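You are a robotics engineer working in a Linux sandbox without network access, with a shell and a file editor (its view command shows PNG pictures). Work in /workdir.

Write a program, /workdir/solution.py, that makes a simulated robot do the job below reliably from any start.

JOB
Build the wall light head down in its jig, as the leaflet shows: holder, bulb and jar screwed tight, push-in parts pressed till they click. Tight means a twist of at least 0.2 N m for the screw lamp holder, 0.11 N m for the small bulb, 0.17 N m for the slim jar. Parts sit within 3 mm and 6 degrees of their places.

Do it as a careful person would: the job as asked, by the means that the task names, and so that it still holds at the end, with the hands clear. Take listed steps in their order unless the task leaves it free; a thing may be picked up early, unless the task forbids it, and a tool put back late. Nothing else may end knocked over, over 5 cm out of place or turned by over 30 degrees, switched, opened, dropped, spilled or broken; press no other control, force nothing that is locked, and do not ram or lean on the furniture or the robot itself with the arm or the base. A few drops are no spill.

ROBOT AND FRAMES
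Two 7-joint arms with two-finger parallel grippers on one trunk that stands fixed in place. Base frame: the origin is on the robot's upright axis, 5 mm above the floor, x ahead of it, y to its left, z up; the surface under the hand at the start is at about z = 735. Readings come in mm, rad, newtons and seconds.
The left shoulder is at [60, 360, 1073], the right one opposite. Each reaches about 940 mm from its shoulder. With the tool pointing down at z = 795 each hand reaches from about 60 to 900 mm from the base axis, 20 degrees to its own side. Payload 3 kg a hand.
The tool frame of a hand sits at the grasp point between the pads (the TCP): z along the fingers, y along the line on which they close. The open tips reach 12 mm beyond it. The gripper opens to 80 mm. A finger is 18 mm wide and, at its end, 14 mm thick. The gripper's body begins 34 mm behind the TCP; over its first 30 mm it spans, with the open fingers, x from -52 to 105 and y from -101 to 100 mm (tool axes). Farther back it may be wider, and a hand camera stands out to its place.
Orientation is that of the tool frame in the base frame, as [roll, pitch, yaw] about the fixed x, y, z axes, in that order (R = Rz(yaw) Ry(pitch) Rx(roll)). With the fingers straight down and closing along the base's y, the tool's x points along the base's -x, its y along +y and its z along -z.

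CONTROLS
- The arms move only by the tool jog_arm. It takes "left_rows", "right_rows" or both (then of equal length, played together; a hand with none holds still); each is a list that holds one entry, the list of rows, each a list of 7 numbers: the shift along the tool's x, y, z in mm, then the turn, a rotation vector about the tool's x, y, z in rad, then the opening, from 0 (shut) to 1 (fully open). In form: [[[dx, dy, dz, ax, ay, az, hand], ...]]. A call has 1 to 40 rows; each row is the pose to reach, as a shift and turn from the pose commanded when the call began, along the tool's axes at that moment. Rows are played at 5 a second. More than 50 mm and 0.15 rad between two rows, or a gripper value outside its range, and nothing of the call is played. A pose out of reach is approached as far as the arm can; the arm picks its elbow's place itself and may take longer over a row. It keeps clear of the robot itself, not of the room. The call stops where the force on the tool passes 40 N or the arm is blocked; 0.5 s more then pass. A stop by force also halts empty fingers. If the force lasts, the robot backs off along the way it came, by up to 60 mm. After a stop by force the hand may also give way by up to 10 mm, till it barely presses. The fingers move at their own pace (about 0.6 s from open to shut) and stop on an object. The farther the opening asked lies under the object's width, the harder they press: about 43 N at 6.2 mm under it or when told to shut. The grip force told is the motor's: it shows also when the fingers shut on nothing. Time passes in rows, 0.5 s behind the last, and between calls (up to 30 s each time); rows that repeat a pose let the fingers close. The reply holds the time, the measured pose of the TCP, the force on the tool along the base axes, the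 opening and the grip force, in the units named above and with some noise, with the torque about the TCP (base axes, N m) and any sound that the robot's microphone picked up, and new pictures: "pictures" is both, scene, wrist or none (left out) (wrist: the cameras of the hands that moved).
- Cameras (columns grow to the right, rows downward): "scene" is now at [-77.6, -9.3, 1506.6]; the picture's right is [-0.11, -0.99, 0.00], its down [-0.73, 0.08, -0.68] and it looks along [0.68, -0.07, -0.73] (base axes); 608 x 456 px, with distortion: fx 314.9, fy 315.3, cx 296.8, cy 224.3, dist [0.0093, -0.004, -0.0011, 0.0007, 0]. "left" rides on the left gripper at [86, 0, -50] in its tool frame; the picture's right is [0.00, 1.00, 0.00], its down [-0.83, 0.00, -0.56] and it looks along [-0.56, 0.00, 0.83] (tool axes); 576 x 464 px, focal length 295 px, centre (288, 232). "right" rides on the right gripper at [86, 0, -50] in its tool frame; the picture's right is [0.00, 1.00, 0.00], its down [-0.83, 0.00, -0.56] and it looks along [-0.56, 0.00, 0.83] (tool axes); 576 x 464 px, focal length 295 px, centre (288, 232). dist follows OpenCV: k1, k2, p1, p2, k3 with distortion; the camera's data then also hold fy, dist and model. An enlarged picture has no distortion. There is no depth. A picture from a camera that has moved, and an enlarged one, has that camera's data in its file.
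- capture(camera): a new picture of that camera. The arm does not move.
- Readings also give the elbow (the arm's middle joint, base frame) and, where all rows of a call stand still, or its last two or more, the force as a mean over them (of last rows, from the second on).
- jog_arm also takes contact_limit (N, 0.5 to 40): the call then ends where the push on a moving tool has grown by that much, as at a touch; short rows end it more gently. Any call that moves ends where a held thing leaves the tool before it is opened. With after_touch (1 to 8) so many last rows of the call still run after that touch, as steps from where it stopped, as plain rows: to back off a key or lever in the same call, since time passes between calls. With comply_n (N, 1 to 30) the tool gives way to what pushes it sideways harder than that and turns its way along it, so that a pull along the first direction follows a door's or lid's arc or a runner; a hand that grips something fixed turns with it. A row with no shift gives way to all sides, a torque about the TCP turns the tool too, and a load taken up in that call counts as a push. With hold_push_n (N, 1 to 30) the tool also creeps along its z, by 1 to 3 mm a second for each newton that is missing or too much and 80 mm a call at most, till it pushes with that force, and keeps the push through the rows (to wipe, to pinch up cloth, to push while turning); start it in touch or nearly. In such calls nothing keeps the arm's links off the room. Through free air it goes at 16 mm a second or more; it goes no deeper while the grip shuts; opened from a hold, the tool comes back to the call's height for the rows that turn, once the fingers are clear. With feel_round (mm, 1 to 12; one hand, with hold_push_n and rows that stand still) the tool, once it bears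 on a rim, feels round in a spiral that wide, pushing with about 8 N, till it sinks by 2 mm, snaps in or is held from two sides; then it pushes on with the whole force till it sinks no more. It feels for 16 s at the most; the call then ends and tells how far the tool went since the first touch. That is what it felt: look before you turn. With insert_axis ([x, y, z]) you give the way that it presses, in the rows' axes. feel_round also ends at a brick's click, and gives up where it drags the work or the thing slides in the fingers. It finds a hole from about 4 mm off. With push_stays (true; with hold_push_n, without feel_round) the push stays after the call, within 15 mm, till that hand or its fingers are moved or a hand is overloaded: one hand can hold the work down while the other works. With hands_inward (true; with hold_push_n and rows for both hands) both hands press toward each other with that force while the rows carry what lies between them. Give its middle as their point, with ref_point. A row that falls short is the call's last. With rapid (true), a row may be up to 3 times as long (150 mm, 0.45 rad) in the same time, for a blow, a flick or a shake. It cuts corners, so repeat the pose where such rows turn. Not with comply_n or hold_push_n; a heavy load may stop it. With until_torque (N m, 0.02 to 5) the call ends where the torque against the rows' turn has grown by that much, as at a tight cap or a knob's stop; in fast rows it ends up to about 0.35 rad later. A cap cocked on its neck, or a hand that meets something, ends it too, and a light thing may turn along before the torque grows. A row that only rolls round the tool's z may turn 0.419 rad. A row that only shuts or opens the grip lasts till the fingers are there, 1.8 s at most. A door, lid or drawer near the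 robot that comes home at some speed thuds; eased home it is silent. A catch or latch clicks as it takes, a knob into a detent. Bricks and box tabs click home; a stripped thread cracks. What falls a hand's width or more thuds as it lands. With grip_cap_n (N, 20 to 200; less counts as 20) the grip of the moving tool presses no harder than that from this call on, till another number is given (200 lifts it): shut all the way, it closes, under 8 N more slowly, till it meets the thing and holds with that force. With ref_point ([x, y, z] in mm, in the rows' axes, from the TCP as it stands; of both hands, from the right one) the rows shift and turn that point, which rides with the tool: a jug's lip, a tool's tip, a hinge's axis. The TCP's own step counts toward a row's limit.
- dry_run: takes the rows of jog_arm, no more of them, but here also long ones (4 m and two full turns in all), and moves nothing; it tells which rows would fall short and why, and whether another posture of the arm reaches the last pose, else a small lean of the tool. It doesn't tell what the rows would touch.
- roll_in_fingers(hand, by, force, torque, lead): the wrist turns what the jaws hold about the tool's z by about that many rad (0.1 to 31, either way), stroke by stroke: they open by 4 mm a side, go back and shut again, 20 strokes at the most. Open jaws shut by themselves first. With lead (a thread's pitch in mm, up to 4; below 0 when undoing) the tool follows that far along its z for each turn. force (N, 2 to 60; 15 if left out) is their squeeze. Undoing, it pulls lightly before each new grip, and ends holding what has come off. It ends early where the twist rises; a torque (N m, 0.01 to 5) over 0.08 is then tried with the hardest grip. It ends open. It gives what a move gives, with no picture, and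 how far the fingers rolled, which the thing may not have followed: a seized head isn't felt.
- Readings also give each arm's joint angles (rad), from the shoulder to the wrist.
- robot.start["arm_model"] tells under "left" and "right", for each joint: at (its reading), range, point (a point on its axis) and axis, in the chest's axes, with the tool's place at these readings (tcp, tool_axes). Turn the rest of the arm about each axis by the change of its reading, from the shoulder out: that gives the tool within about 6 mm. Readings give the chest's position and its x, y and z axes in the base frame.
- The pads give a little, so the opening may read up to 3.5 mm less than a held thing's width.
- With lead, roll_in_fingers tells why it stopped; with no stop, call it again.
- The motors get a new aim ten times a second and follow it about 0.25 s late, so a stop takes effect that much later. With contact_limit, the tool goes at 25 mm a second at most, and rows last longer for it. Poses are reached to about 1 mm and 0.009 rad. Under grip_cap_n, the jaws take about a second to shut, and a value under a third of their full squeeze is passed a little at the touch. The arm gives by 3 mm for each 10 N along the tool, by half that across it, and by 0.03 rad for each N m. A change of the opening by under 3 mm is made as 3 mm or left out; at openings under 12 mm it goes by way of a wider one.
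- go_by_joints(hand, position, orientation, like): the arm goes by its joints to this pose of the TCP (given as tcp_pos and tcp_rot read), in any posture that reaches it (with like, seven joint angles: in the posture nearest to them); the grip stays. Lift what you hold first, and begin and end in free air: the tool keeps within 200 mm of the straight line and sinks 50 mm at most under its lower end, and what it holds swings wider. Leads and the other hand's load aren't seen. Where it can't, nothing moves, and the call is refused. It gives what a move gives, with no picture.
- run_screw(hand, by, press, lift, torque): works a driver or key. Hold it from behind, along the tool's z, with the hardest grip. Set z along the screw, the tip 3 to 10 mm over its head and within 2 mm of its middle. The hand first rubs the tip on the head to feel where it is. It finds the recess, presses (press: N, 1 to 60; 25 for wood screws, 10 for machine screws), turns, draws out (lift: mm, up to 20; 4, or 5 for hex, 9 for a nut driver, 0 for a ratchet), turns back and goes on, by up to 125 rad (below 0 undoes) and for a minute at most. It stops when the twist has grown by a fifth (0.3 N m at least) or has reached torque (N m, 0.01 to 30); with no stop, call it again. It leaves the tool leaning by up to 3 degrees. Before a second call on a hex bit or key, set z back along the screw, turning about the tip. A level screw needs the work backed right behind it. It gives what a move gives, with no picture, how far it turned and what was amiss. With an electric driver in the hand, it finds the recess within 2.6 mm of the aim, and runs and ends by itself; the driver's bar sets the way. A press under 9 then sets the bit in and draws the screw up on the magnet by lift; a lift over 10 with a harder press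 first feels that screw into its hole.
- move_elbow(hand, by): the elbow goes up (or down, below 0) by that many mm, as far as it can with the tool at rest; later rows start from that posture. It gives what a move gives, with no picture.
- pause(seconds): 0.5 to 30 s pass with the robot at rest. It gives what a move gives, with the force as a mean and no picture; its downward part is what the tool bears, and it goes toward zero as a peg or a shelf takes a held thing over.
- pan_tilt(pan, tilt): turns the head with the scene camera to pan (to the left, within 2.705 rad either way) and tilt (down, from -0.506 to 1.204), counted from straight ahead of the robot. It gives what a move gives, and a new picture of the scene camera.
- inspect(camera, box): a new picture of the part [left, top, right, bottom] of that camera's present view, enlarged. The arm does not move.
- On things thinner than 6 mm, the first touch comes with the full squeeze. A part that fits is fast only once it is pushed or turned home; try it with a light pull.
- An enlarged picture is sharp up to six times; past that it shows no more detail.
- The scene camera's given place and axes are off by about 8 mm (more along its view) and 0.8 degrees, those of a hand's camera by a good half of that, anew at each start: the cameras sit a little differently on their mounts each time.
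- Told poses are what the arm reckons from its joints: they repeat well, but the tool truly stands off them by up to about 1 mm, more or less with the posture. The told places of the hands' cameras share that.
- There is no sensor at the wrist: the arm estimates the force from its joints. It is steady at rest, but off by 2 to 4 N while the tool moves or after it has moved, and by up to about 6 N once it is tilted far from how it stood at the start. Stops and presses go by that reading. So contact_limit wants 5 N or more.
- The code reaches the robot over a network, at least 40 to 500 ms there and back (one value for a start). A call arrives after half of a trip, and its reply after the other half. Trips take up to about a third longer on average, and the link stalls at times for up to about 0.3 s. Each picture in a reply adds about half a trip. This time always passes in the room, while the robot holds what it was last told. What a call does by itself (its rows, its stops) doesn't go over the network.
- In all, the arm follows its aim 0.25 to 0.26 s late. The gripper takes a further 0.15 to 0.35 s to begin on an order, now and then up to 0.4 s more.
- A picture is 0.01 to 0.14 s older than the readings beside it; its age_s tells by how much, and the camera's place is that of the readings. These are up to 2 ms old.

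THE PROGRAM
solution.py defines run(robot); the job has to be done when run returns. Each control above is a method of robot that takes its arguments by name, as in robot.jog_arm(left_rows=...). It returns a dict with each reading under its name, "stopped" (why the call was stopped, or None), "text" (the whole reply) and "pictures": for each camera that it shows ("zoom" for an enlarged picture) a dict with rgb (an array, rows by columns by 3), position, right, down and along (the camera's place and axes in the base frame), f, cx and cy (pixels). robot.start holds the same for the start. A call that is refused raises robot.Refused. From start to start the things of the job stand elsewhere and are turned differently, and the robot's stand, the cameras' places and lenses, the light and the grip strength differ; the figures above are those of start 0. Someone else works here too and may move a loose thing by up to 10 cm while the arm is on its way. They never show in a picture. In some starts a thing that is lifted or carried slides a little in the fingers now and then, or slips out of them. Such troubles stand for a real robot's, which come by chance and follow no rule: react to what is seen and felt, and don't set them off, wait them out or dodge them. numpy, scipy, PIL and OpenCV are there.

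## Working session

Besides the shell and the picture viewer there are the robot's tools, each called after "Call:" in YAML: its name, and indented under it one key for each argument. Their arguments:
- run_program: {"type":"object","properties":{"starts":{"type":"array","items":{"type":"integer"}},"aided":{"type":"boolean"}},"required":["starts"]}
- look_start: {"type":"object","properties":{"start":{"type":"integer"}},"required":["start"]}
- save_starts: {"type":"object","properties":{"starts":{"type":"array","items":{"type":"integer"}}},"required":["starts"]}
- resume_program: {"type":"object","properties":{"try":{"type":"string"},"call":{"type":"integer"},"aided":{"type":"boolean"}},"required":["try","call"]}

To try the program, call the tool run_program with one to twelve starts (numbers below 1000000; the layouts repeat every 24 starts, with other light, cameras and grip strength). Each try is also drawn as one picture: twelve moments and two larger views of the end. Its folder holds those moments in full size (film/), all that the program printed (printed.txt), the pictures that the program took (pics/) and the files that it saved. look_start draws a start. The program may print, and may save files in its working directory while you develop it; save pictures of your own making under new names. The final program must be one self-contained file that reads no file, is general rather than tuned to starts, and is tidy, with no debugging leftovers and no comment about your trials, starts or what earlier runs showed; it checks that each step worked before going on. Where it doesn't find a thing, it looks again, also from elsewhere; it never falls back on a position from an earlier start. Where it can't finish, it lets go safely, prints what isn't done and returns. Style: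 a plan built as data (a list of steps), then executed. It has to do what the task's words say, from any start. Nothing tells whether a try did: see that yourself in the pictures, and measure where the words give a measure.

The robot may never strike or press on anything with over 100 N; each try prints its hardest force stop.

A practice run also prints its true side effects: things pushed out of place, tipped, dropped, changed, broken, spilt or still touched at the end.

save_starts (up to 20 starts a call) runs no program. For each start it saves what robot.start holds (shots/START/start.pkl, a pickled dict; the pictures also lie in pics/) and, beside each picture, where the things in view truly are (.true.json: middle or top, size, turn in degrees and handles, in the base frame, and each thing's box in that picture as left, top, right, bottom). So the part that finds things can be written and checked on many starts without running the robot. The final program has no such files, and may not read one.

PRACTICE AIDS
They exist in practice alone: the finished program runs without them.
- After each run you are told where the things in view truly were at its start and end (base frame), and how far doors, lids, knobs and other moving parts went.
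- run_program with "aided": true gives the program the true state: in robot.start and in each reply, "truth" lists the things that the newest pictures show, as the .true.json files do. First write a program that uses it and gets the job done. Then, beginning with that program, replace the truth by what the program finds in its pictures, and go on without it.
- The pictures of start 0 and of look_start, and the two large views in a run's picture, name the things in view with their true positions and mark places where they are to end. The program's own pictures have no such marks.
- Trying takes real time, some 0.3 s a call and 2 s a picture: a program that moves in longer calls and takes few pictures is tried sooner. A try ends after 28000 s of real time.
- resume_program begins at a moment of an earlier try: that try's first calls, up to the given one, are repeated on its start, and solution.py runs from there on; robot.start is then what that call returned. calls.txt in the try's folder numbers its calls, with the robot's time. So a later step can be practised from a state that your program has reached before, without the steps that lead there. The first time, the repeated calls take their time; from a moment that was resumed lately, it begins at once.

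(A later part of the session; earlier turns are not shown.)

Call:
run_program:
  starts: [54,55,57,60,63,66,67,70]
  aided: true

```text
start 54: the program ran to its end; ended at 5351 s after 2934 calls; force stops 3, the hardest at 49 N; side effects: none; picture: runs/024_start54/film.png
truly, at the start (base frame, mm): lamp jig middle [576.0, -37.0, 783.0], turned -143.0 degrees; cone hood middle [606.0, 354.0, 818.0], turned -89.0 degrees; centring disc middle [633.0, 188.0, 753.0], turned 71.0 degrees; centring disc middle [519.0, 231.0, 753.0], turned 97.0 degrees; spacer tube middle [462.0, 345.0, 765.0], turned -115.0 degrees; drilled lid middle [459.0, 408.0, 750.0], turned -87.0 degrees; sealing sleeve middle [410.0, 295.0, 754.0], turned -89.0 degrees; bracket pipe middle [725.0, -248.0, 797.0], turned -20.0 degrees; wall plate middle [537.0, -402.0, 793.0], turned -89.0 degrees; screw lamp holder middle [385.0, 172.0, 756.0], turned 55.0 degrees; small bulb middle [432.0, 242.0, 758.0], turned 10.0 degrees; slim jar middle [678.0, -415.0, 769.0], turned 55.0 degrees; trim collar middle [529.0, -226.0, 755.0], turned -89.0 degrees; lever connector middle [383.0, -236.0, 741.0], turned 10.0 degrees; lever connector middle [593.0, -365.0, 750.0], turned -27.0 degrees; bracket cover middle [405.0, -448.0, 758.0], turned -25.0 degrees
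truly, at the end (base frame, mm): lamp jig middle [576.0, -41.0, 783.0], turned -140.0 degrees; cone hood middle [584.0, -35.0, 827.0], turned -141.0 degrees; centring disc middle [584.0, -35.0, 814.0], turned 50.0 degrees; centring disc middle [584.0, -35.0, 878.0], turned 77.0 degrees; bracket pipe middle [608.0, -38.0, 859.0], turned -9.0 degrees; wall plate middle [480.0, -89.0, 767.0], turned -109.0 degrees; slim jar middle [584.0, -35.0, 939.0], turned -156.0 degrees; trim collar middle [585.0, -34.0, 920.0], turned 28.0 degrees; lever connector middle [523.0, -158.0, 741.0], turned 84.0 degrees; bracket cover middle [499.0, -39.0, 803.0], turned 76.0 degrees; cable bush middle [456.0, -301.0, 752.0], turned -98.0 degrees; locking peg middle [564.0, -324.0, 750.0], turned 43.0 degrees; lamp stack board middle [525.0, 291.0, 759.0], turned -89.0 degrees; lamp body board middle [555.0, -303.0, 748.0], turned -89.0 degrees
SKIPPED connector the connector does not go home
SKIPPED connector no hand can get at the connector
SKIPPED cover the cover was not found
SKIPPED plate the plate was not found
SKIPPED collar the collar does not go home
The wall light is built.
step 16 t 5350 cpu 2279 MB 458

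start 55: the program ran to its end; ended at 2319 s after 1578 calls; force stops 0; side effects: none; picture: runs/024_start55/film.png
truly, at the start (base frame, mm): lamp jig middle [651.0, -6.0, 780.0], turned -19.0 degrees; cone hood middle [660.0, 417.0, 815.0], turned -90.0 degrees; centring disc middle [725.0, 280.0, 750.0], turned -10.0 degrees; centring disc middle [552.0, 228.0, 750.0], turned 168.0 degrees; spacer tube middle [555.0, 316.0, 762.0], turned 3.0 degrees; drilled lid middle [429.0, 213.0, 745.0], turned 179.0 degrees; sealing sleeve middle [442.0, 363.0, 751.0], turned -94.0 degrees; bracket pipe middle [687.0, -233.0, 795.0], turned 177.0 degrees; wall plate middle [542.0, -342.0, 790.0], turned -92.0 degrees; screw lamp holder middle [541.0, 469.0, 753.0], turned -71.0 degrees; small bulb middle [449.0, 486.0, 755.0], turned -30.0 degrees; slim jar middle [528.0, -283.0, 765.0], turned -143.0 degrees; trim collar middle [543.0, -166.0, 752.0], turned -92.0 degrees; lever connector middle [499.0, -387.0, 744.0], turned -92.0 degrees; lever connector middle [667.0, -356.0, 747.0], turned -81.0 degrees; bracket cover middle [418.0, -374.0, 755.0], turned 6.0 degrees
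truly, at the end (base frame, mm): lamp jig middle [651.0, -6.0, 780.0], turned -19.0 degrees; cone hood middle [642.0, -3.0, 824.0], turned -109.0 degrees; centring disc middle [642.0, -4.0, 811.0], turned -46.0 degrees; centring disc middle [642.0, -3.0, 875.0], turned 152.0 degrees; spacer tube middle [642.0, -3.0, 843.0], turned -22.0 degrees; bracket pipe middle [664.0, -11.0, 856.0], turned -18.0 degrees; wall plate middle [722.0, -29.0, 850.0], turned -18.0 degrees; screw lamp holder middle [642.0, -3.0, 906.0], turned 53.0 degrees; small bulb middle [531.0, 774.0, 746.0], turned 85.0 degrees; slim jar middle [642.0, -3.0, 935.0], turned -154.0 degrees; trim collar middle [642.0, -4.0, 916.0], turned -110.0 degrees; bracket cover middle [708.0, -25.0, 855.0], turned -18.0 degrees; cable bush middle [704.0, -38.0, 878.0], turned -88.0 degrees; locking peg middle [724.0, -10.0, 868.0], turned -6.0 degrees; lamp stack board middle [578.0, 355.0, 755.0], turned -90.0 degrees; lamp body board middle [566.0, -245.0, 745.0], turned -92.0 degrees
SKIPPED bulb the bulb was not found
The wall light is built.
step 16 t 2319 cpu 465 MB 447

start 57: the program ran to its end; ended at 1960 s after 1291 calls; force stops 0; side effects: none; picture: runs/024_start57/film.png
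truly, at the start (base frame, mm): lamp jig middle [585.0, 42.0, 785.0], turned 16.0 degrees; cone hood middle [615.0, 367.0, 820.0], turned -84.0 degrees; centring disc middle [701.0, 239.0, 755.0], turned -19.0 degrees; centring disc middle [536.0, 214.0, 755.0], turned -84.0 degrees; spacer tube middle [406.0, 330.0, 767.0], turned -172.0 degrees; drilled lid middle [486.0, 382.0, 752.0], turned -84.0 degrees; sealing sleeve middle [432.0, 270.0, 756.0], turned -20.0 degrees; bracket pipe middle [726.0, -316.0, 800.0], turned -72.0 degrees; wall plate middle [571.0, -398.0, 795.0], turned -89.0 degrees; screw lamp holder middle [383.0, 365.0, 758.0], turned -37.0 degrees; small bulb middle [357.0, 205.0, 748.0], turned 174.0 degrees; slim jar middle [663.0, -445.0, 769.0], turned -89.0 degrees; trim collar middle [563.0, -222.0, 757.0], turned -89.0 degrees; lever connector middle [500.0, -292.0, 752.0], turned -51.0 degrees; lever connector middle [646.0, -152.0, 748.0], turned 100.0 degrees; bracket cover middle [575.0, -328.0, 765.0], turned -89.0 degrees
truly, at the end (base frame, mm): lamp jig middle [585.0, 42.0, 785.0], turned 16.0 degrees; cone hood middle [576.0, 40.0, 829.0], turned -74.0 degrees; centring disc middle [575.0, 40.0, 816.0], turned -36.0 degrees; centring disc middle [576.0, 40.0, 880.0], turned -97.0 degrees; drilled lid middle [576.0, 40.0, 897.0], turned -143.0 degrees; bracket pipe middle [599.0, 47.0, 861.0], turned 17.0 degrees; wall plate middle [656.0, 64.0, 855.0], turned 17.0 degrees; slim jar middle [576.0, 40.0, 941.0], turned 22.0 degrees; trim collar middle [576.0, 40.0, 922.0], turned -47.0 degrees; lever connector middle [645.0, 45.0, 845.0], turned -163.0 degrees; bracket cover middle [642.0, 60.0, 860.0], turned 17.0 degrees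; cable bush middle [646.0, 47.0, 883.0], turned -60.0 degrees; locking peg middle [647.0, 81.0, 873.0], turned -174.0 degrees; lamp body board middle [589.0, -299.0, 750.0], turned -89.0 degrees; lamp stack board middle [540.0, 297.0, 761.0], turned -84.0 degrees
The wall light is built.
step 16 t 1960 cpu 457 MB 417

start 60: the program ran to its end; ended at 2266 s after 1614 calls; force stops 0; side effects: none; picture: runs/024_start60/film.png
truly, at the start (base frame, mm): lamp jig middle [706.0, -31.0, 787.0], turned 108.0 degrees; cone hood middle [711.0, 347.0, 822.0], turned -87.0 degrees; centring disc middle [739.0, 204.0, 757.0], turned -87.0 degrees; centring disc middle [627.0, 154.0, 757.0], turned -45.0 degrees; spacer tube middle [605.0, 313.0, 769.0], turned -115.0 degrees; drilled lid middle [485.0, 377.0, 755.0], turned -160.0 degrees; sealing sleeve middle [616.0, 260.0, 758.0], turned 178.0 degrees; bracket pipe middle [822.0, -275.0, 799.0], turned 92.0 degrees; wall plate middle [618.0, -407.0, 797.0], turned -89.0 degrees; screw lamp holder middle [502.0, 221.0, 761.0], turned 47.0 degrees; small bulb middle [519.0, 169.0, 763.0], turned 6.0 degrees; slim jar middle [771.0, -456.0, 770.0], turned -34.0 degrees; trim collar middle [613.0, -210.0, 760.0], turned 105.0 degrees; lever connector middle [473.0, -340.0, 749.0], turned -179.0 degrees; lever connector middle [697.0, -389.0, 754.0], turned -32.0 degrees; bracket cover middle [595.0, -332.0, 767.0], turned -78.0 degrees
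truly, at the end (base frame, mm): lamp jig middle [706.0, -31.0, 787.0], turned 108.0 degrees; cone hood middle [709.0, -41.0, 831.0], turned -163.0 degrees; centring disc middle [709.0, -41.0, 882.0], turned -104.0 degrees; centring disc middle [708.0, -41.0, 818.0], turned -49.0 degrees; spacer tube middle [709.0, -41.0, 850.0], turned -43.0 degrees; sealing sleeve middle [708.0, -41.0, 906.0], turned 159.0 degrees; bracket pipe middle [701.0, -19.0, 863.0], turned 108.0 degrees; wall plate middle [683.0, 38.0, 857.0], turned 108.0 degrees; small bulb middle [709.0, -41.0, 944.0], turned 85.0 degrees; slim jar middle [709.0, -41.0, 943.0], turned -141.0 degrees; trim collar middle [709.0, -41.0, 924.0], turned 118.0 degrees; bracket cover middle [687.0, 25.0, 862.0], turned 108.0 degrees; cable bush middle [700.0, 29.0, 885.0], turned -72.0 degrees; locking peg middle [666.0, 29.0, 875.0], turned -107.0 degrees; lamp stack board middle [634.0, 281.0, 763.0], turned -87.0 degrees; lamp body board middle [637.0, -309.0, 753.0], turned -89.0 degrees
The wall light is built.
step 16 t 2266 cpu 466 MB 412

start 63: the program ran to its end; ended at 1843 s after 1277 calls; force stops 0; side effects: none; picture: runs/024_start63/film.png
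truly, at the start (base frame, mm): lamp jig middle [621.0, -12.0, 783.0], turned 94.0 degrees; cone hood middle [622.0, 355.0, 818.0], turned -89.0 degrees; centring disc middle [689.0, 161.0, 753.0], turned -57.0 degrees; centring disc middle [531.0, 208.0, 753.0], turned -89.0 degrees; spacer tube middle [522.0, 340.0, 765.0], turned 121.0 degrees; drilled lid middle [509.0, 412.0, 751.0], turned 156.0 degrees; sealing sleeve middle [457.0, 300.0, 754.0], turned 159.0 degrees; bracket pipe middle [680.0, -283.0, 798.0], turned 99.0 degrees; wall plate middle [548.0, -433.0, 793.0], turned -85.0 degrees; screw lamp holder middle [419.0, 374.0, 762.0], turned -89.0 degrees; small bulb middle [366.0, 183.0, 750.0], turned -122.0 degrees; slim jar middle [676.0, -413.0, 791.0], turned -85.0 degrees; trim collar middle [494.0, -223.0, 756.0], turned 87.0 degrees; lever connector middle [372.0, -239.0, 744.0], turned 179.0 degrees; lever connector middle [477.0, -384.0, 750.0], turned -15.0 degrees; bracket cover middle [575.0, -371.0, 763.0], turned 111.0 degrees
truly, at the end (base frame, mm): lamp jig middle [621.0, -12.0, 783.0], turned 94.0 degrees; cone hood middle [621.0, -22.0, 827.0], turned -87.0 degrees; centring disc middle [621.0, -21.0, 814.0], turned -84.0 degrees; centring disc middle [622.0, -22.0, 878.0], turned -116.0 degrees; spacer tube middle [622.0, -22.0, 846.0], turned -9.0 degrees; sealing sleeve middle [621.0, -22.0, 902.0], turned -170.0 degrees; bracket pipe middle [620.0, 2.0, 859.0], turned 95.0 degrees; wall plate middle [552.0, 126.0, 743.0], turned -83.0 degrees; small bulb middle [621.0, -21.0, 940.0], turned 146.0 degrees; slim jar middle [621.0, -21.0, 939.0], turned 38.0 degrees; trim collar middle [622.0, -21.0, 920.0], turned 92.0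 degrees; lever connector middle [631.0, 48.0, 843.0], turned 94.0 degrees; bracket cover middle [616.0, 48.0, 858.0], turned 95.0 degrees; cable bush middle [630.0, 49.0, 881.0], turned -164.0 degrees; locking peg middle [492.0, -300.0, 750.0], turned -35.0 degrees; lamp stack board middle [541.0, 292.0, 759.0], turned -89.0 degrees
SKIPPED plate no hand can get at the plate
The wall light is built.
step 16 t 1843 cpu 418 MB 411

start 66: the program ran to its end; ended at 2010 s after 1314 calls; force stops 0; side effects: none; picture: runs/024_start66/film.png
truly, at the start (base frame, mm): lamp jig middle [671.0, -67.0, 779.0], turned -116.0 degrees; cone hood middle [761.0, 313.0, 814.0], turned -98.0 degrees; centring disc middle [790.0, 133.0, 749.0], turned -100.0 degrees; centring disc middle [648.0, 182.0, 749.0], turned -98.0 degrees; spacer tube middle [668.0, 297.0, 761.0], turned -61.0 degrees; drilled lid middle [640.0, 358.0, 747.0], turned -98.0 degrees; sealing sleeve middle [542.0, 285.0, 750.0], turned 16.0 degrees; bracket pipe middle [779.0, -312.0, 794.0], turned -55.0 degrees; wall plate middle [611.0, -430.0, 789.0], turned -95.0 degrees; screw lamp holder middle [544.0, 374.0, 753.0], turned -92.0 degrees; small bulb middle [520.0, 172.0, 755.0], turned 123.0 degrees; slim jar middle [751.0, -466.0, 765.0], turned -156.0 degrees; trim collar middle [621.0, -254.0, 752.0], turned -95.0 degrees; lever connector middle [463.0, -348.0, 740.0], turned 168.0 degrees; lever connector middle [509.0, -191.0, 746.0], turned 81.0 degrees; bracket cover middle [622.0, -360.0, 759.0], turned -95.0 degrees
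truly, at the end (base frame, mm): lamp jig middle [671.0, -67.0, 779.0], turned -116.0 degrees; cone hood middle [675.0, -58.0, 823.0], turned -116.0 degrees; centring disc middle [675.0, -58.0, 874.0], turned -127.0 degrees; centring disc middle [675.0, -57.0, 810.0], turned -106.0 degrees; spacer tube middle [674.0, -58.0, 842.0], turned 163.0 degrees; drilled lid middle [674.0, -58.0, 892.0], turned -136.0 degrees; sealing sleeve middle [675.0, -58.0, 898.0], turned 33.0 degrees; bracket pipe middle [665.0, -79.0, 855.0], turned -115.0 degrees; wall plate middle [639.0, -134.0, 850.0], turned -115.0 degrees; small bulb middle [675.0, -58.0, 936.0], turned 50.0 degrees; slim jar middle [675.0, -58.0, 935.0], turned 19.0 degrees; trim collar middle [674.0, -58.0, 916.0], turned -60.0 degrees; lever connector middle [660.0, -126.0, 839.0], turned 65.0 degrees; bracket cover middle [646.0, -121.0, 854.0], turned -115.0 degrees; cable bush middle [633.0, -115.0, 877.0], turned 10.0 degrees; lamp stack board middle [671.0, 263.0, 755.0], turned -98.0 degrees
The wall light is built.
step 16 t 2010 cpu 430 MB 407

start 67: the program ran to its end; ended at 2812 s after 1492 calls; force stops 0; side effects: none; picture: runs/024_start67/film.png
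truly, at the start (base frame, mm): lamp jig middle [506.0, 75.0, 797.0], turned -24.0 degrees; cone hood middle [575.0, 421.0, 832.0], turned -85.0 degrees; centring disc middle [696.0, 296.0, 763.0], turned -135.0 degrees; centring disc middle [509.0, 279.0, 767.0], turned -171.0 degrees; spacer tube middle [598.0, 335.0, 779.0], turned -132.0 degrees; drilled lid middle [446.0, 437.0, 764.0], turned -85.0 degrees; sealing sleeve middle [375.0, 372.0, 768.0], turned 73.0 degrees; bracket pipe middle [769.0, -195.0, 803.0], turned -78.0 degrees; wall plate middle [558.0, -360.0, 807.0], turned -81.0 degrees; screw lamp holder middle [388.0, 290.0, 770.0], turned 73.0 degrees; small bulb middle [409.0, 201.0, 766.0], turned -39.0 degrees; slim jar middle [678.0, -357.0, 783.0], turned 70.0 degrees; trim collar middle [526.0, -186.0, 769.0], turned -81.0 degrees; lever connector middle [416.0, -123.0, 758.0], turned 104.0 degrees; lever connector middle [458.0, -263.0, 764.0], turned -86.0 degrees; bracket cover middle [552.0, -290.0, 777.0], turned -81.0 degrees
truly, at the end (base frame, mm): lamp jig middle [506.0, 75.0, 797.0], turned -24.0 degrees; cone hood middle [497.0, 79.0, 841.0], turned -114.0 degrees; centring disc middle [497.0, 79.0, 828.0], turned -165.0 degrees; centring disc middle [497.0, 79.0, 892.0], turned 157.0 degrees; spacer tube middle [497.0, 79.0, 860.0], turned -160.0 degrees; bracket pipe middle [518.0, 70.0, 873.0], turned -23.0 degrees; wall plate middle [593.0, 37.0, 816.0], turned 156.0 degrees; slim jar middle [497.0, 79.0, 953.0], turned 43.0 degrees; trim collar middle [497.0, 79.0, 934.0], turned -58.0 degrees; bracket cover middle [560.0, 52.0, 872.0], turned -23.0 degrees; cable bush middle [555.0, 39.0, 895.0], turned -77.0 degrees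; locking peg middle [612.0, -285.0, 764.0], turned -20.0 degrees; lamp body board middle [562.0, -260.0, 762.0], turned -81.0 degrees; lamp stack board middle [499.0, 352.0, 772.0], turned -85.0 degrees
SKIPPED plate no hand can get at the plate
The wall light is built.
step 16 t 2812 cpu 703 MB 411

start 70: the program ran to its end; ended at 1923 s after 1303 calls; force stops 0; side effects: none; picture: runs/024_start70/film.png
truly, at the start (base frame, mm): lamp jig middle [586.0, 5.0, 790.0], turned 61.0 degrees; cone hood middle [632.0, 368.0, 825.0], turned -90.0 degrees; centring disc middle [630.0, 234.0, 760.0], turned -19.0 degrees; centring disc middle [517.0, 237.0, 760.0], turned -2.0 degrees; spacer tube middle [540.0, 332.0, 772.0], turned 151.0 degrees; drilled lid middle [466.0, 438.0, 757.0], turned 27.0 degrees; sealing sleeve middle [415.0, 286.0, 761.0], turned 146.0 degrees; bracket pipe middle [740.0, -258.0, 802.0], turned -90.0 degrees; wall plate middle [545.0, -372.0, 800.0], turned -87.0 degrees; screw lamp holder middle [383.0, 431.0, 760.0], turned -137.0 degrees; small bulb middle [390.0, 119.0, 755.0], turned 38.0 degrees; slim jar middle [679.0, -383.0, 776.0], turned 148.0 degrees; trim collar middle [531.0, -197.0, 762.0], turned -87.0 degrees; lever connector middle [620.0, -269.0, 757.0], turned -57.0 degrees; lever connector middle [431.0, -387.0, 757.0], turned -43.0 degrees; bracket cover middle [547.0, -302.0, 770.0], turned -87.0 degrees
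truly, at the end (base frame, mm): lamp jig middle [586.0, 5.0, 790.0], turned 61.0 degrees; cone hood middle [581.0, -3.0, 834.0], turned -120.0 degrees; centring disc middle [581.0, -4.0, 821.0], turned -35.0 degrees; centring disc middle [582.0, -4.0, 885.0], turned -9.0 degrees; spacer tube middle [581.0, -4.0, 853.0], turned 118.0 degrees; bracket pipe middle [593.0, 17.0, 866.0], turned 62.0 degrees; wall plate middle [621.0, 70.0, 860.0], turned 62.0 degrees; slim jar middle [581.0, -3.0, 946.0], turned 4.0 degrees; trim collar middle [582.0, -3.0, 927.0], turned -102.0 degrees; lever connector middle [600.0, 64.0, 850.0], turned -118.0 degrees; bracket cover middle [614.0, 58.0, 865.0], turned 62.0 degrees; cable bush middle [626.0, 51.0, 888.0], turned -69.0 degrees; locking peg middle [602.0, 76.0, 878.0], turned -128.0 degrees; lamp stack board middle [550.0, 307.0, 765.0], turned -90.0 degrees; lamp body board middle [560.0, -273.0, 755.0], turned -87.0 degrees
The wall light is built.
step 16 t 1923 cpu 420 MB 416
```

```bash
cd /workdir; ./tr 024
```

```text
start54 7pipe take:fingers did not close on pipe as they should | 8conn probe x4, is_home:connector does not show in its place x4, F46, F49, take:fingers did not close on connector as they should x2, lay_down x2, advance:no hand can get at connector x4 | 9conn advance:no hand can get at connector x11 | 10cove probe x2, is_home:cover does not show in its place x2, locate:cover was not found | 12plat probe x2, is_home:plate does not show in its place, locate:plate was not found | 16coll press_home x28, press_home:left hand fell short: None, press_home:right hand fell short: None, F41
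start55 8conn probe x25, insert:connector caught on its way in, press_home | 9conn lay_down, probe x2, press_home | 12plat probe x8 | 13pin press_home | 14bulb locate:bulb was not found | 16coll press_home
start57 6slee probe x12 | 9conn press_home | 11grom lay_down | 12plat probe x2 | 13pin lay_down, press_home | 16coll press_home
start60 9conn press_home | 11grom study:there is no free way for left hand | 13pin press_home | 14bulb pass_on:left hand fell short: None x2 | 15jar insert:left hand fell short: None x6, insert:jog_arm was refused: row 1 steps farther than a row can; nothing moved x2, lay_down x2 | 16coll insert:collar slipped out of right hand, press_home
start63 9conn press_home | 10cove WOULD MEET | 11grom lay_down | 12plat is_home:plate does not show in its place, advance:no hand can get at plate x10, push_aside | 16coll press_home
start66 9conn press_home | 13pin press_home | 16coll press_home
start67 8conn take:fingers did not close on connector as they should x4 | 9conn take:fingers did not close on connector as they should x5, press_home | 12plat probe x10, is_home:plate does not show in its place, advance:no hand can get at plate x10 | 16coll press_home, WOULD MEET
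start70 9conn press_home | 11grom take:fingers did not close on grommet as they should | 13pin press_home | 14bulb WOULD MEET | 15jar screw_home | 16coll press_home
```

```bash
cd /workdir && X=" res |probe ->|ELBOW|move_elbow|watch -> True|locate|study|advance|carry_out"; ./lg 024_start54 7 "$X" 170 | sed -n 1,32p; grep "find pipe" runs/024_start54/log.txt
```

```text
497 ===== step 7 pipe t=830 cpu=254
511 m038 pipe 3 share 0.61 moved [-0.6 1.6 0.9] 180.0deg truth err [-2.3 21.2 0.5] tilt 174.1/6
511 pick -> (7.39 right <672.0 -215.9 855.0|-0.0 5.9 -122.7> (G(w3 t180 z3) 17.00 <0.0 0.0 0.0|0.0 0.0 0.0>))
511 pick_up (7.39 right <672.0 -215.9 855.0|-0.0 5.9 -122.7> (G(w3 t180 z3) 17.00 <0.0 0.0 0.0|0.0 0.0 0.0>)) pipe
511 take right pipe G(w3 t180 z3) 17.00 <0.0 0.0 0.0|0.0 0.0 0.0>
514 m039 pipe 1 share 0.63 moved [ 0.1 -0.6 -0.4] 0.0deg truth err [-2.3 20.6 0.1] tilt 174.1/6
518 grip right 0 -> 3.00 33.10
519 hand_over -> (3.88 right <553.9 -240.0 914.5|74.9 -47.9 -45.1> G(w3 t-8 z110))
519 pass_on (3.88 right <553.9 -240.0 914.5|74.9 -47.9 -45.1> G(w3 t-8 z110))
526 m040 pipe 2 share 0.50 moved [ 0.1 1. -1.9] 2.4deg truth err [-11.4 8.5 14.3] tilt 93.3/87
526 m041 pipe 2 share 0.55 moved [-1.4 1. 0.6] 0.0deg truth err [-12.8 9.5 14.9] tilt 93.3/87
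526 hand_over -> (4.00 right <493.9 -240.0 914.5|85.6 0.0 3.2> G(w3 t8 z110))
526 pass_on (4.00 right <493.9 -240.0 914.5|85.6 0.0 3.2> G(w3 t8 z110))
533 m042 pipe 2 share 0.34 moved [-3.7 0.1 -1.1] 2.4deg truth err [ -4.5 -1.2 -19.9] tilt 94.8/84
533 m043 pipe 2 share 0.34 moved [-0. 0. -0.] 0.0deg truth err [ -4.5 -1.2 -20. ] tilt 94.8/84
533 hand_over -> (3.92 right <553.9 -240.0 914.5|74.8 -48.0 -53.8> G(w3 t-8 z110))
533 pass_on (3.92 right <553.9 -240.0 914.5|74.8 -48.0 -53.8> G(w3 t-8 z110))
540 m044 pipe 2 share 0.49 moved [-0.9 -2.2 0.6] 2.5deg truth err [-12.2 6.7 15.1] tilt 88.5/91
540 m045 pipe 2 share 0.49 moved [ 1.1 -0.8 -0.6] 0.0deg truth err [-11.1 5.9 14.5] tilt 88.5/91
540 hand_over -> (3.89 right <553.9 -240.0 914.5|74.2 -48.7 -36.4> G(w3 t-8 z110))
540 pass_on (3.89 right <553.9 -240.0 914.5|74.2 -48.7 -36.4> G(w3 t-8 z110))
546 m046 pipe 2 share 0.53 moved [-0.5 0.7 0.6] 0.3deg truth err [-15.2 8.7 9.6] tilt 89.3/91
546 m047 pipe 2 share 0.54 moved [ 0.1 -0. 0. ] 0.0deg truth err [-15.1 8.7 9.6] tilt 89.3/91
546 take left pipe G(w3 t-8 z110) 15
551 m048 pipe 3 share 0.43 moved [-0.5 0.3 -1.2] 0.5deg truth err [-15.6 9. 8.4] tilt 88.8/91
556 # jog_arm left {'contact_limit': 7} touch F [ 3.7 0.9 -1.4] w 14.50
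557 TROUBLE take the fingers did not close on the pipe as they should
557 hand_over -> (3.90 right <613.9 -240.0 994.5|88.4 -0.0 -163.1> G(w3 t-0 z109))
557 pass_on (3.90 right <613.9 -240.0 994.5|88.4 -0.0 -163.1> G(w3 t-0 z109))
567 m049 pipe 2 share 0.51 moved [ 1.2 -2.8 -0.6] 0.5deg truth err [-10. -0.9 17.4] tilt 89.3/90
567 m050 pipe 2 share 0.53 moved [ 2.1 -0.1 -1.4] 0.0deg truth err [-7.9 -1. 16.1] tilt 89.3/90
567 hand_over -> (3.80 right <493.9 -240.0 914.5|86.6 0.0 1.2> G(w3 t8 z110))
 126  find pipe 0.56 <697.2 -239.7 744.2|0.0 5.8 31.0>
```

```bash
cd /workdir && X=" res |probe ->|ELBOW|move_elbow|watch -> True|locate|study|advance|carry_out"; ./lg 024_start63 12 "$X" 150 | sed -n 1,26p;  ./lg 024_start67 12 "$X|touch" 150 | sed -n 1,36p
```

```text
864 ===== step 12 plate t=1225 cpu=338
875 m074 plate 3 share 0.58 moved [ 0.8 -0.4 -1.2] 1.0deg truth err [ 1.7 -21.3 -0.5] tilt 0.1/0
875 pick -> (0.88 right <538.7 -443.9 836.5|0.1 -0.1 -174.8> (G(w3 t-0 z94) 17.00 <0.0 0.0 0.0|0.0 0.0 0.0>))
875 pick_up (0.88 right <538.7 -443.9 836.5|0.1 -0.1 -174.8> (G(w3 t-0 z94) 17.00 <0.0 0.0 0.0|0.0 0.0 0.0>)) plate
875 take right plate G(w3 t-0 z94) 17.00 <0.0 0.0 0.0|0.0 0.0 0.0>
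878 m075 plate 1 share 0.49 moved [-0.1 -0.6 0.1] 0.6deg truth err [ 1.6 -21.9 -0.4] tilt 0.6/0
881 grip right 0 -> 3.50 36.60
882 insert (0.67 right <604.6 71.0 899.1|0.1 0.1 -175.7> 0.00) plate
888 line_up plate right (3 0 68)
892 m076 plate 4 share 0.61 moved [-0.2 -0.8 0.5] 0.3deg truth err [ 1.2 -22.4 -0.2] tilt 0.5/0
897 m077 plate 4 share 0.60 moved [-0.3 -0.2 0.1] 0.0deg truth err [ 1.2 -22.1 -0.6] tilt 0.5/0
898 line_up plate right (3 0 45)
902 m078 plate 4 share 0.57 moved [-0.2 0.4 0.3] 0.4deg truth err [ 1.6 -21.6 0.3] tilt 0.0/0
902 lower plate right 0.00
907 probed <-0.0 -0.4 -3.1|-0.0 0.3 -0.0>
907 let_go right 4 [-0.3 0.2 50. ]
908 grip right 7 -> 7.00 0.00
909 is_home plate plate
917 m079 plate 4 share 0.28 moved [4.4 0.2 0.5] 3.0deg truth err [ 13.1 -68.3 111.6] tilt 3.1/78
917 verify 0.28 <-3.0 -3.9 1.1|0.5 3.0 -0.3>
917 TROUBLE is_home the plate does not show in its place
930 m080 plate 3 share 0.25 moved [ 1.7 -0.7 -1. ] 179.1deg truth err [ 14.8 -68.9 110.6] tilt 176.9/78
930 look_round plate plate
963 find plate 0.77 <556.1 125.9 743.6|5.7 -89.7 -85.9>
972 m081 plate 3 share 0.73 moved [-0.6 -0.3 0.7] 179.5deg truth err [-0.6 -0.2 1.2] tilt 89.8/78
972 pick -> (inf None None None)
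1050 ===== step 12 plate t=1909 cpu=476
1061 m099 plate 3 share 0.55 moved [ 0.9 0.9 -0.9] 0.3deg truth err [ 3.4 -20.4 -0.3] tilt 0.1/0
1061 pick -> (1.11 right <549.9 -371.6 850.7|-0.1 -0.0 8.9> (G(w3 t-0 z94) 17.00 <0.0 0.0 0.0|0.0 0.0 0.0>))
1061 pick_up (1.11 right <549.9 -371.6 850.7|-0.1 -0.0 8.9> (G(w3 t-0 z94) 17.00 <0.0 0.0 0.0|0.0 0.0 0.0>)) plate
1061 take right plate G(w3 t-0 z94) 17.00 <0.0 0.0 0.0|0.0 0.0 0.0>
1065 m100 plate 1 share 0.42 moved [-0.4 -0.1 0.1] 0.2deg truth err [ 3. -20.5 -0.2] tilt 0.3/0
1068 grip right 0 -> 3.40 37.10
1069 insert (0.83 right <586.8 50.3 911.6|-0.1 0.2 -113.2> 0.00) plate
1073 line_up plate right (3 0 68)
1077 m101 plate 4 share 0.46 moved [ 0.1 -1.4 -0.1] 0.8deg truth err [-19. 6.7 -0.6] tilt 0.8/0
1077 m102 plate 4 share 0.46 moved [ 0. -0. -0.] 0.0deg truth err [-19. 6.7 -0.6] tilt 0.9/0
1082 m103 plate 4 share 0.46 moved [ 0.1 -0.1 0.2] 0.4deg truth err [-18.6 7. -0.3] tilt 0.3/1
1082 m104 plate 4 share 0.46 moved [-0. -0. -0.] 0.0deg truth err [-18.6 7. -0.3] tilt 0.3/1
1083 line_up plate right (3 0 45)
1087 m105 plate 4 share 0.48 moved [ 0.2 -0.7 1.2] 1.1deg truth err [-19.3 5.7 0.6] tilt 1.3/1
1087 m106 plate 4 share 0.47 moved [-0.1 -0. -0.1] 0.1deg truth err [-19.4 5.7 0.5] tilt 1.3/1
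1087 lower plate right 0.00
1091 probed <0.3 1.5 40.7|0.4 -0.2 0.1>
1092 probed <-0.1 1.8 40.9|0.6 0.0 0.0>
1097 probed <1.8 0.7 40.7|0.2 0.1 0.0>
1098 probed <1.9 0.8 40.6|0.2 0.0 0.0>
1103 probed <0.7 0.9 40.8|0.2 -0.1 0.1>
1104 probed <0.9 1.0 40.7|0.2 -0.1 0.1>
1106 probed <0.0 1.1 40.8|0.0 0.0 0.1>
1107 probed <0.2 1.3 40.8|-0.1 0.0 0.2>
1109 probed <-0.3 -1.1 39.6|-0.2 -0.3 0.1>
1110 probed <-0.3 0.1 -1.0|0.0 -0.1 -0.5>
1110 let_go right 4 [ 0.3 -1.2 50. ]
1111 grip right 7 -> 7.00 0.20
1112 is_home plate plate
1120 m107 plate 4 share 0.29 moved [-0.3 0.2 -5.1] 1.1deg truth err [-19.6 8.6 46.4] tilt 1.1/0
1120 verify 0.29 <0.6 -0.4 -5.4|-0.9 -0.6 -0.2>
1120 TROUBLE is_home the plate does not show in its place
1132 m108 plate 3 share 0.29 moved [ 0.1 0. -4.3] 179.4deg truth err [-19.5 8.6 42. ] tilt 179.5/0
1132 look_round plate plate
1165 find plate 0.43 <592.0 36.8 765.5|-0.1 -0.1 156.2>
```

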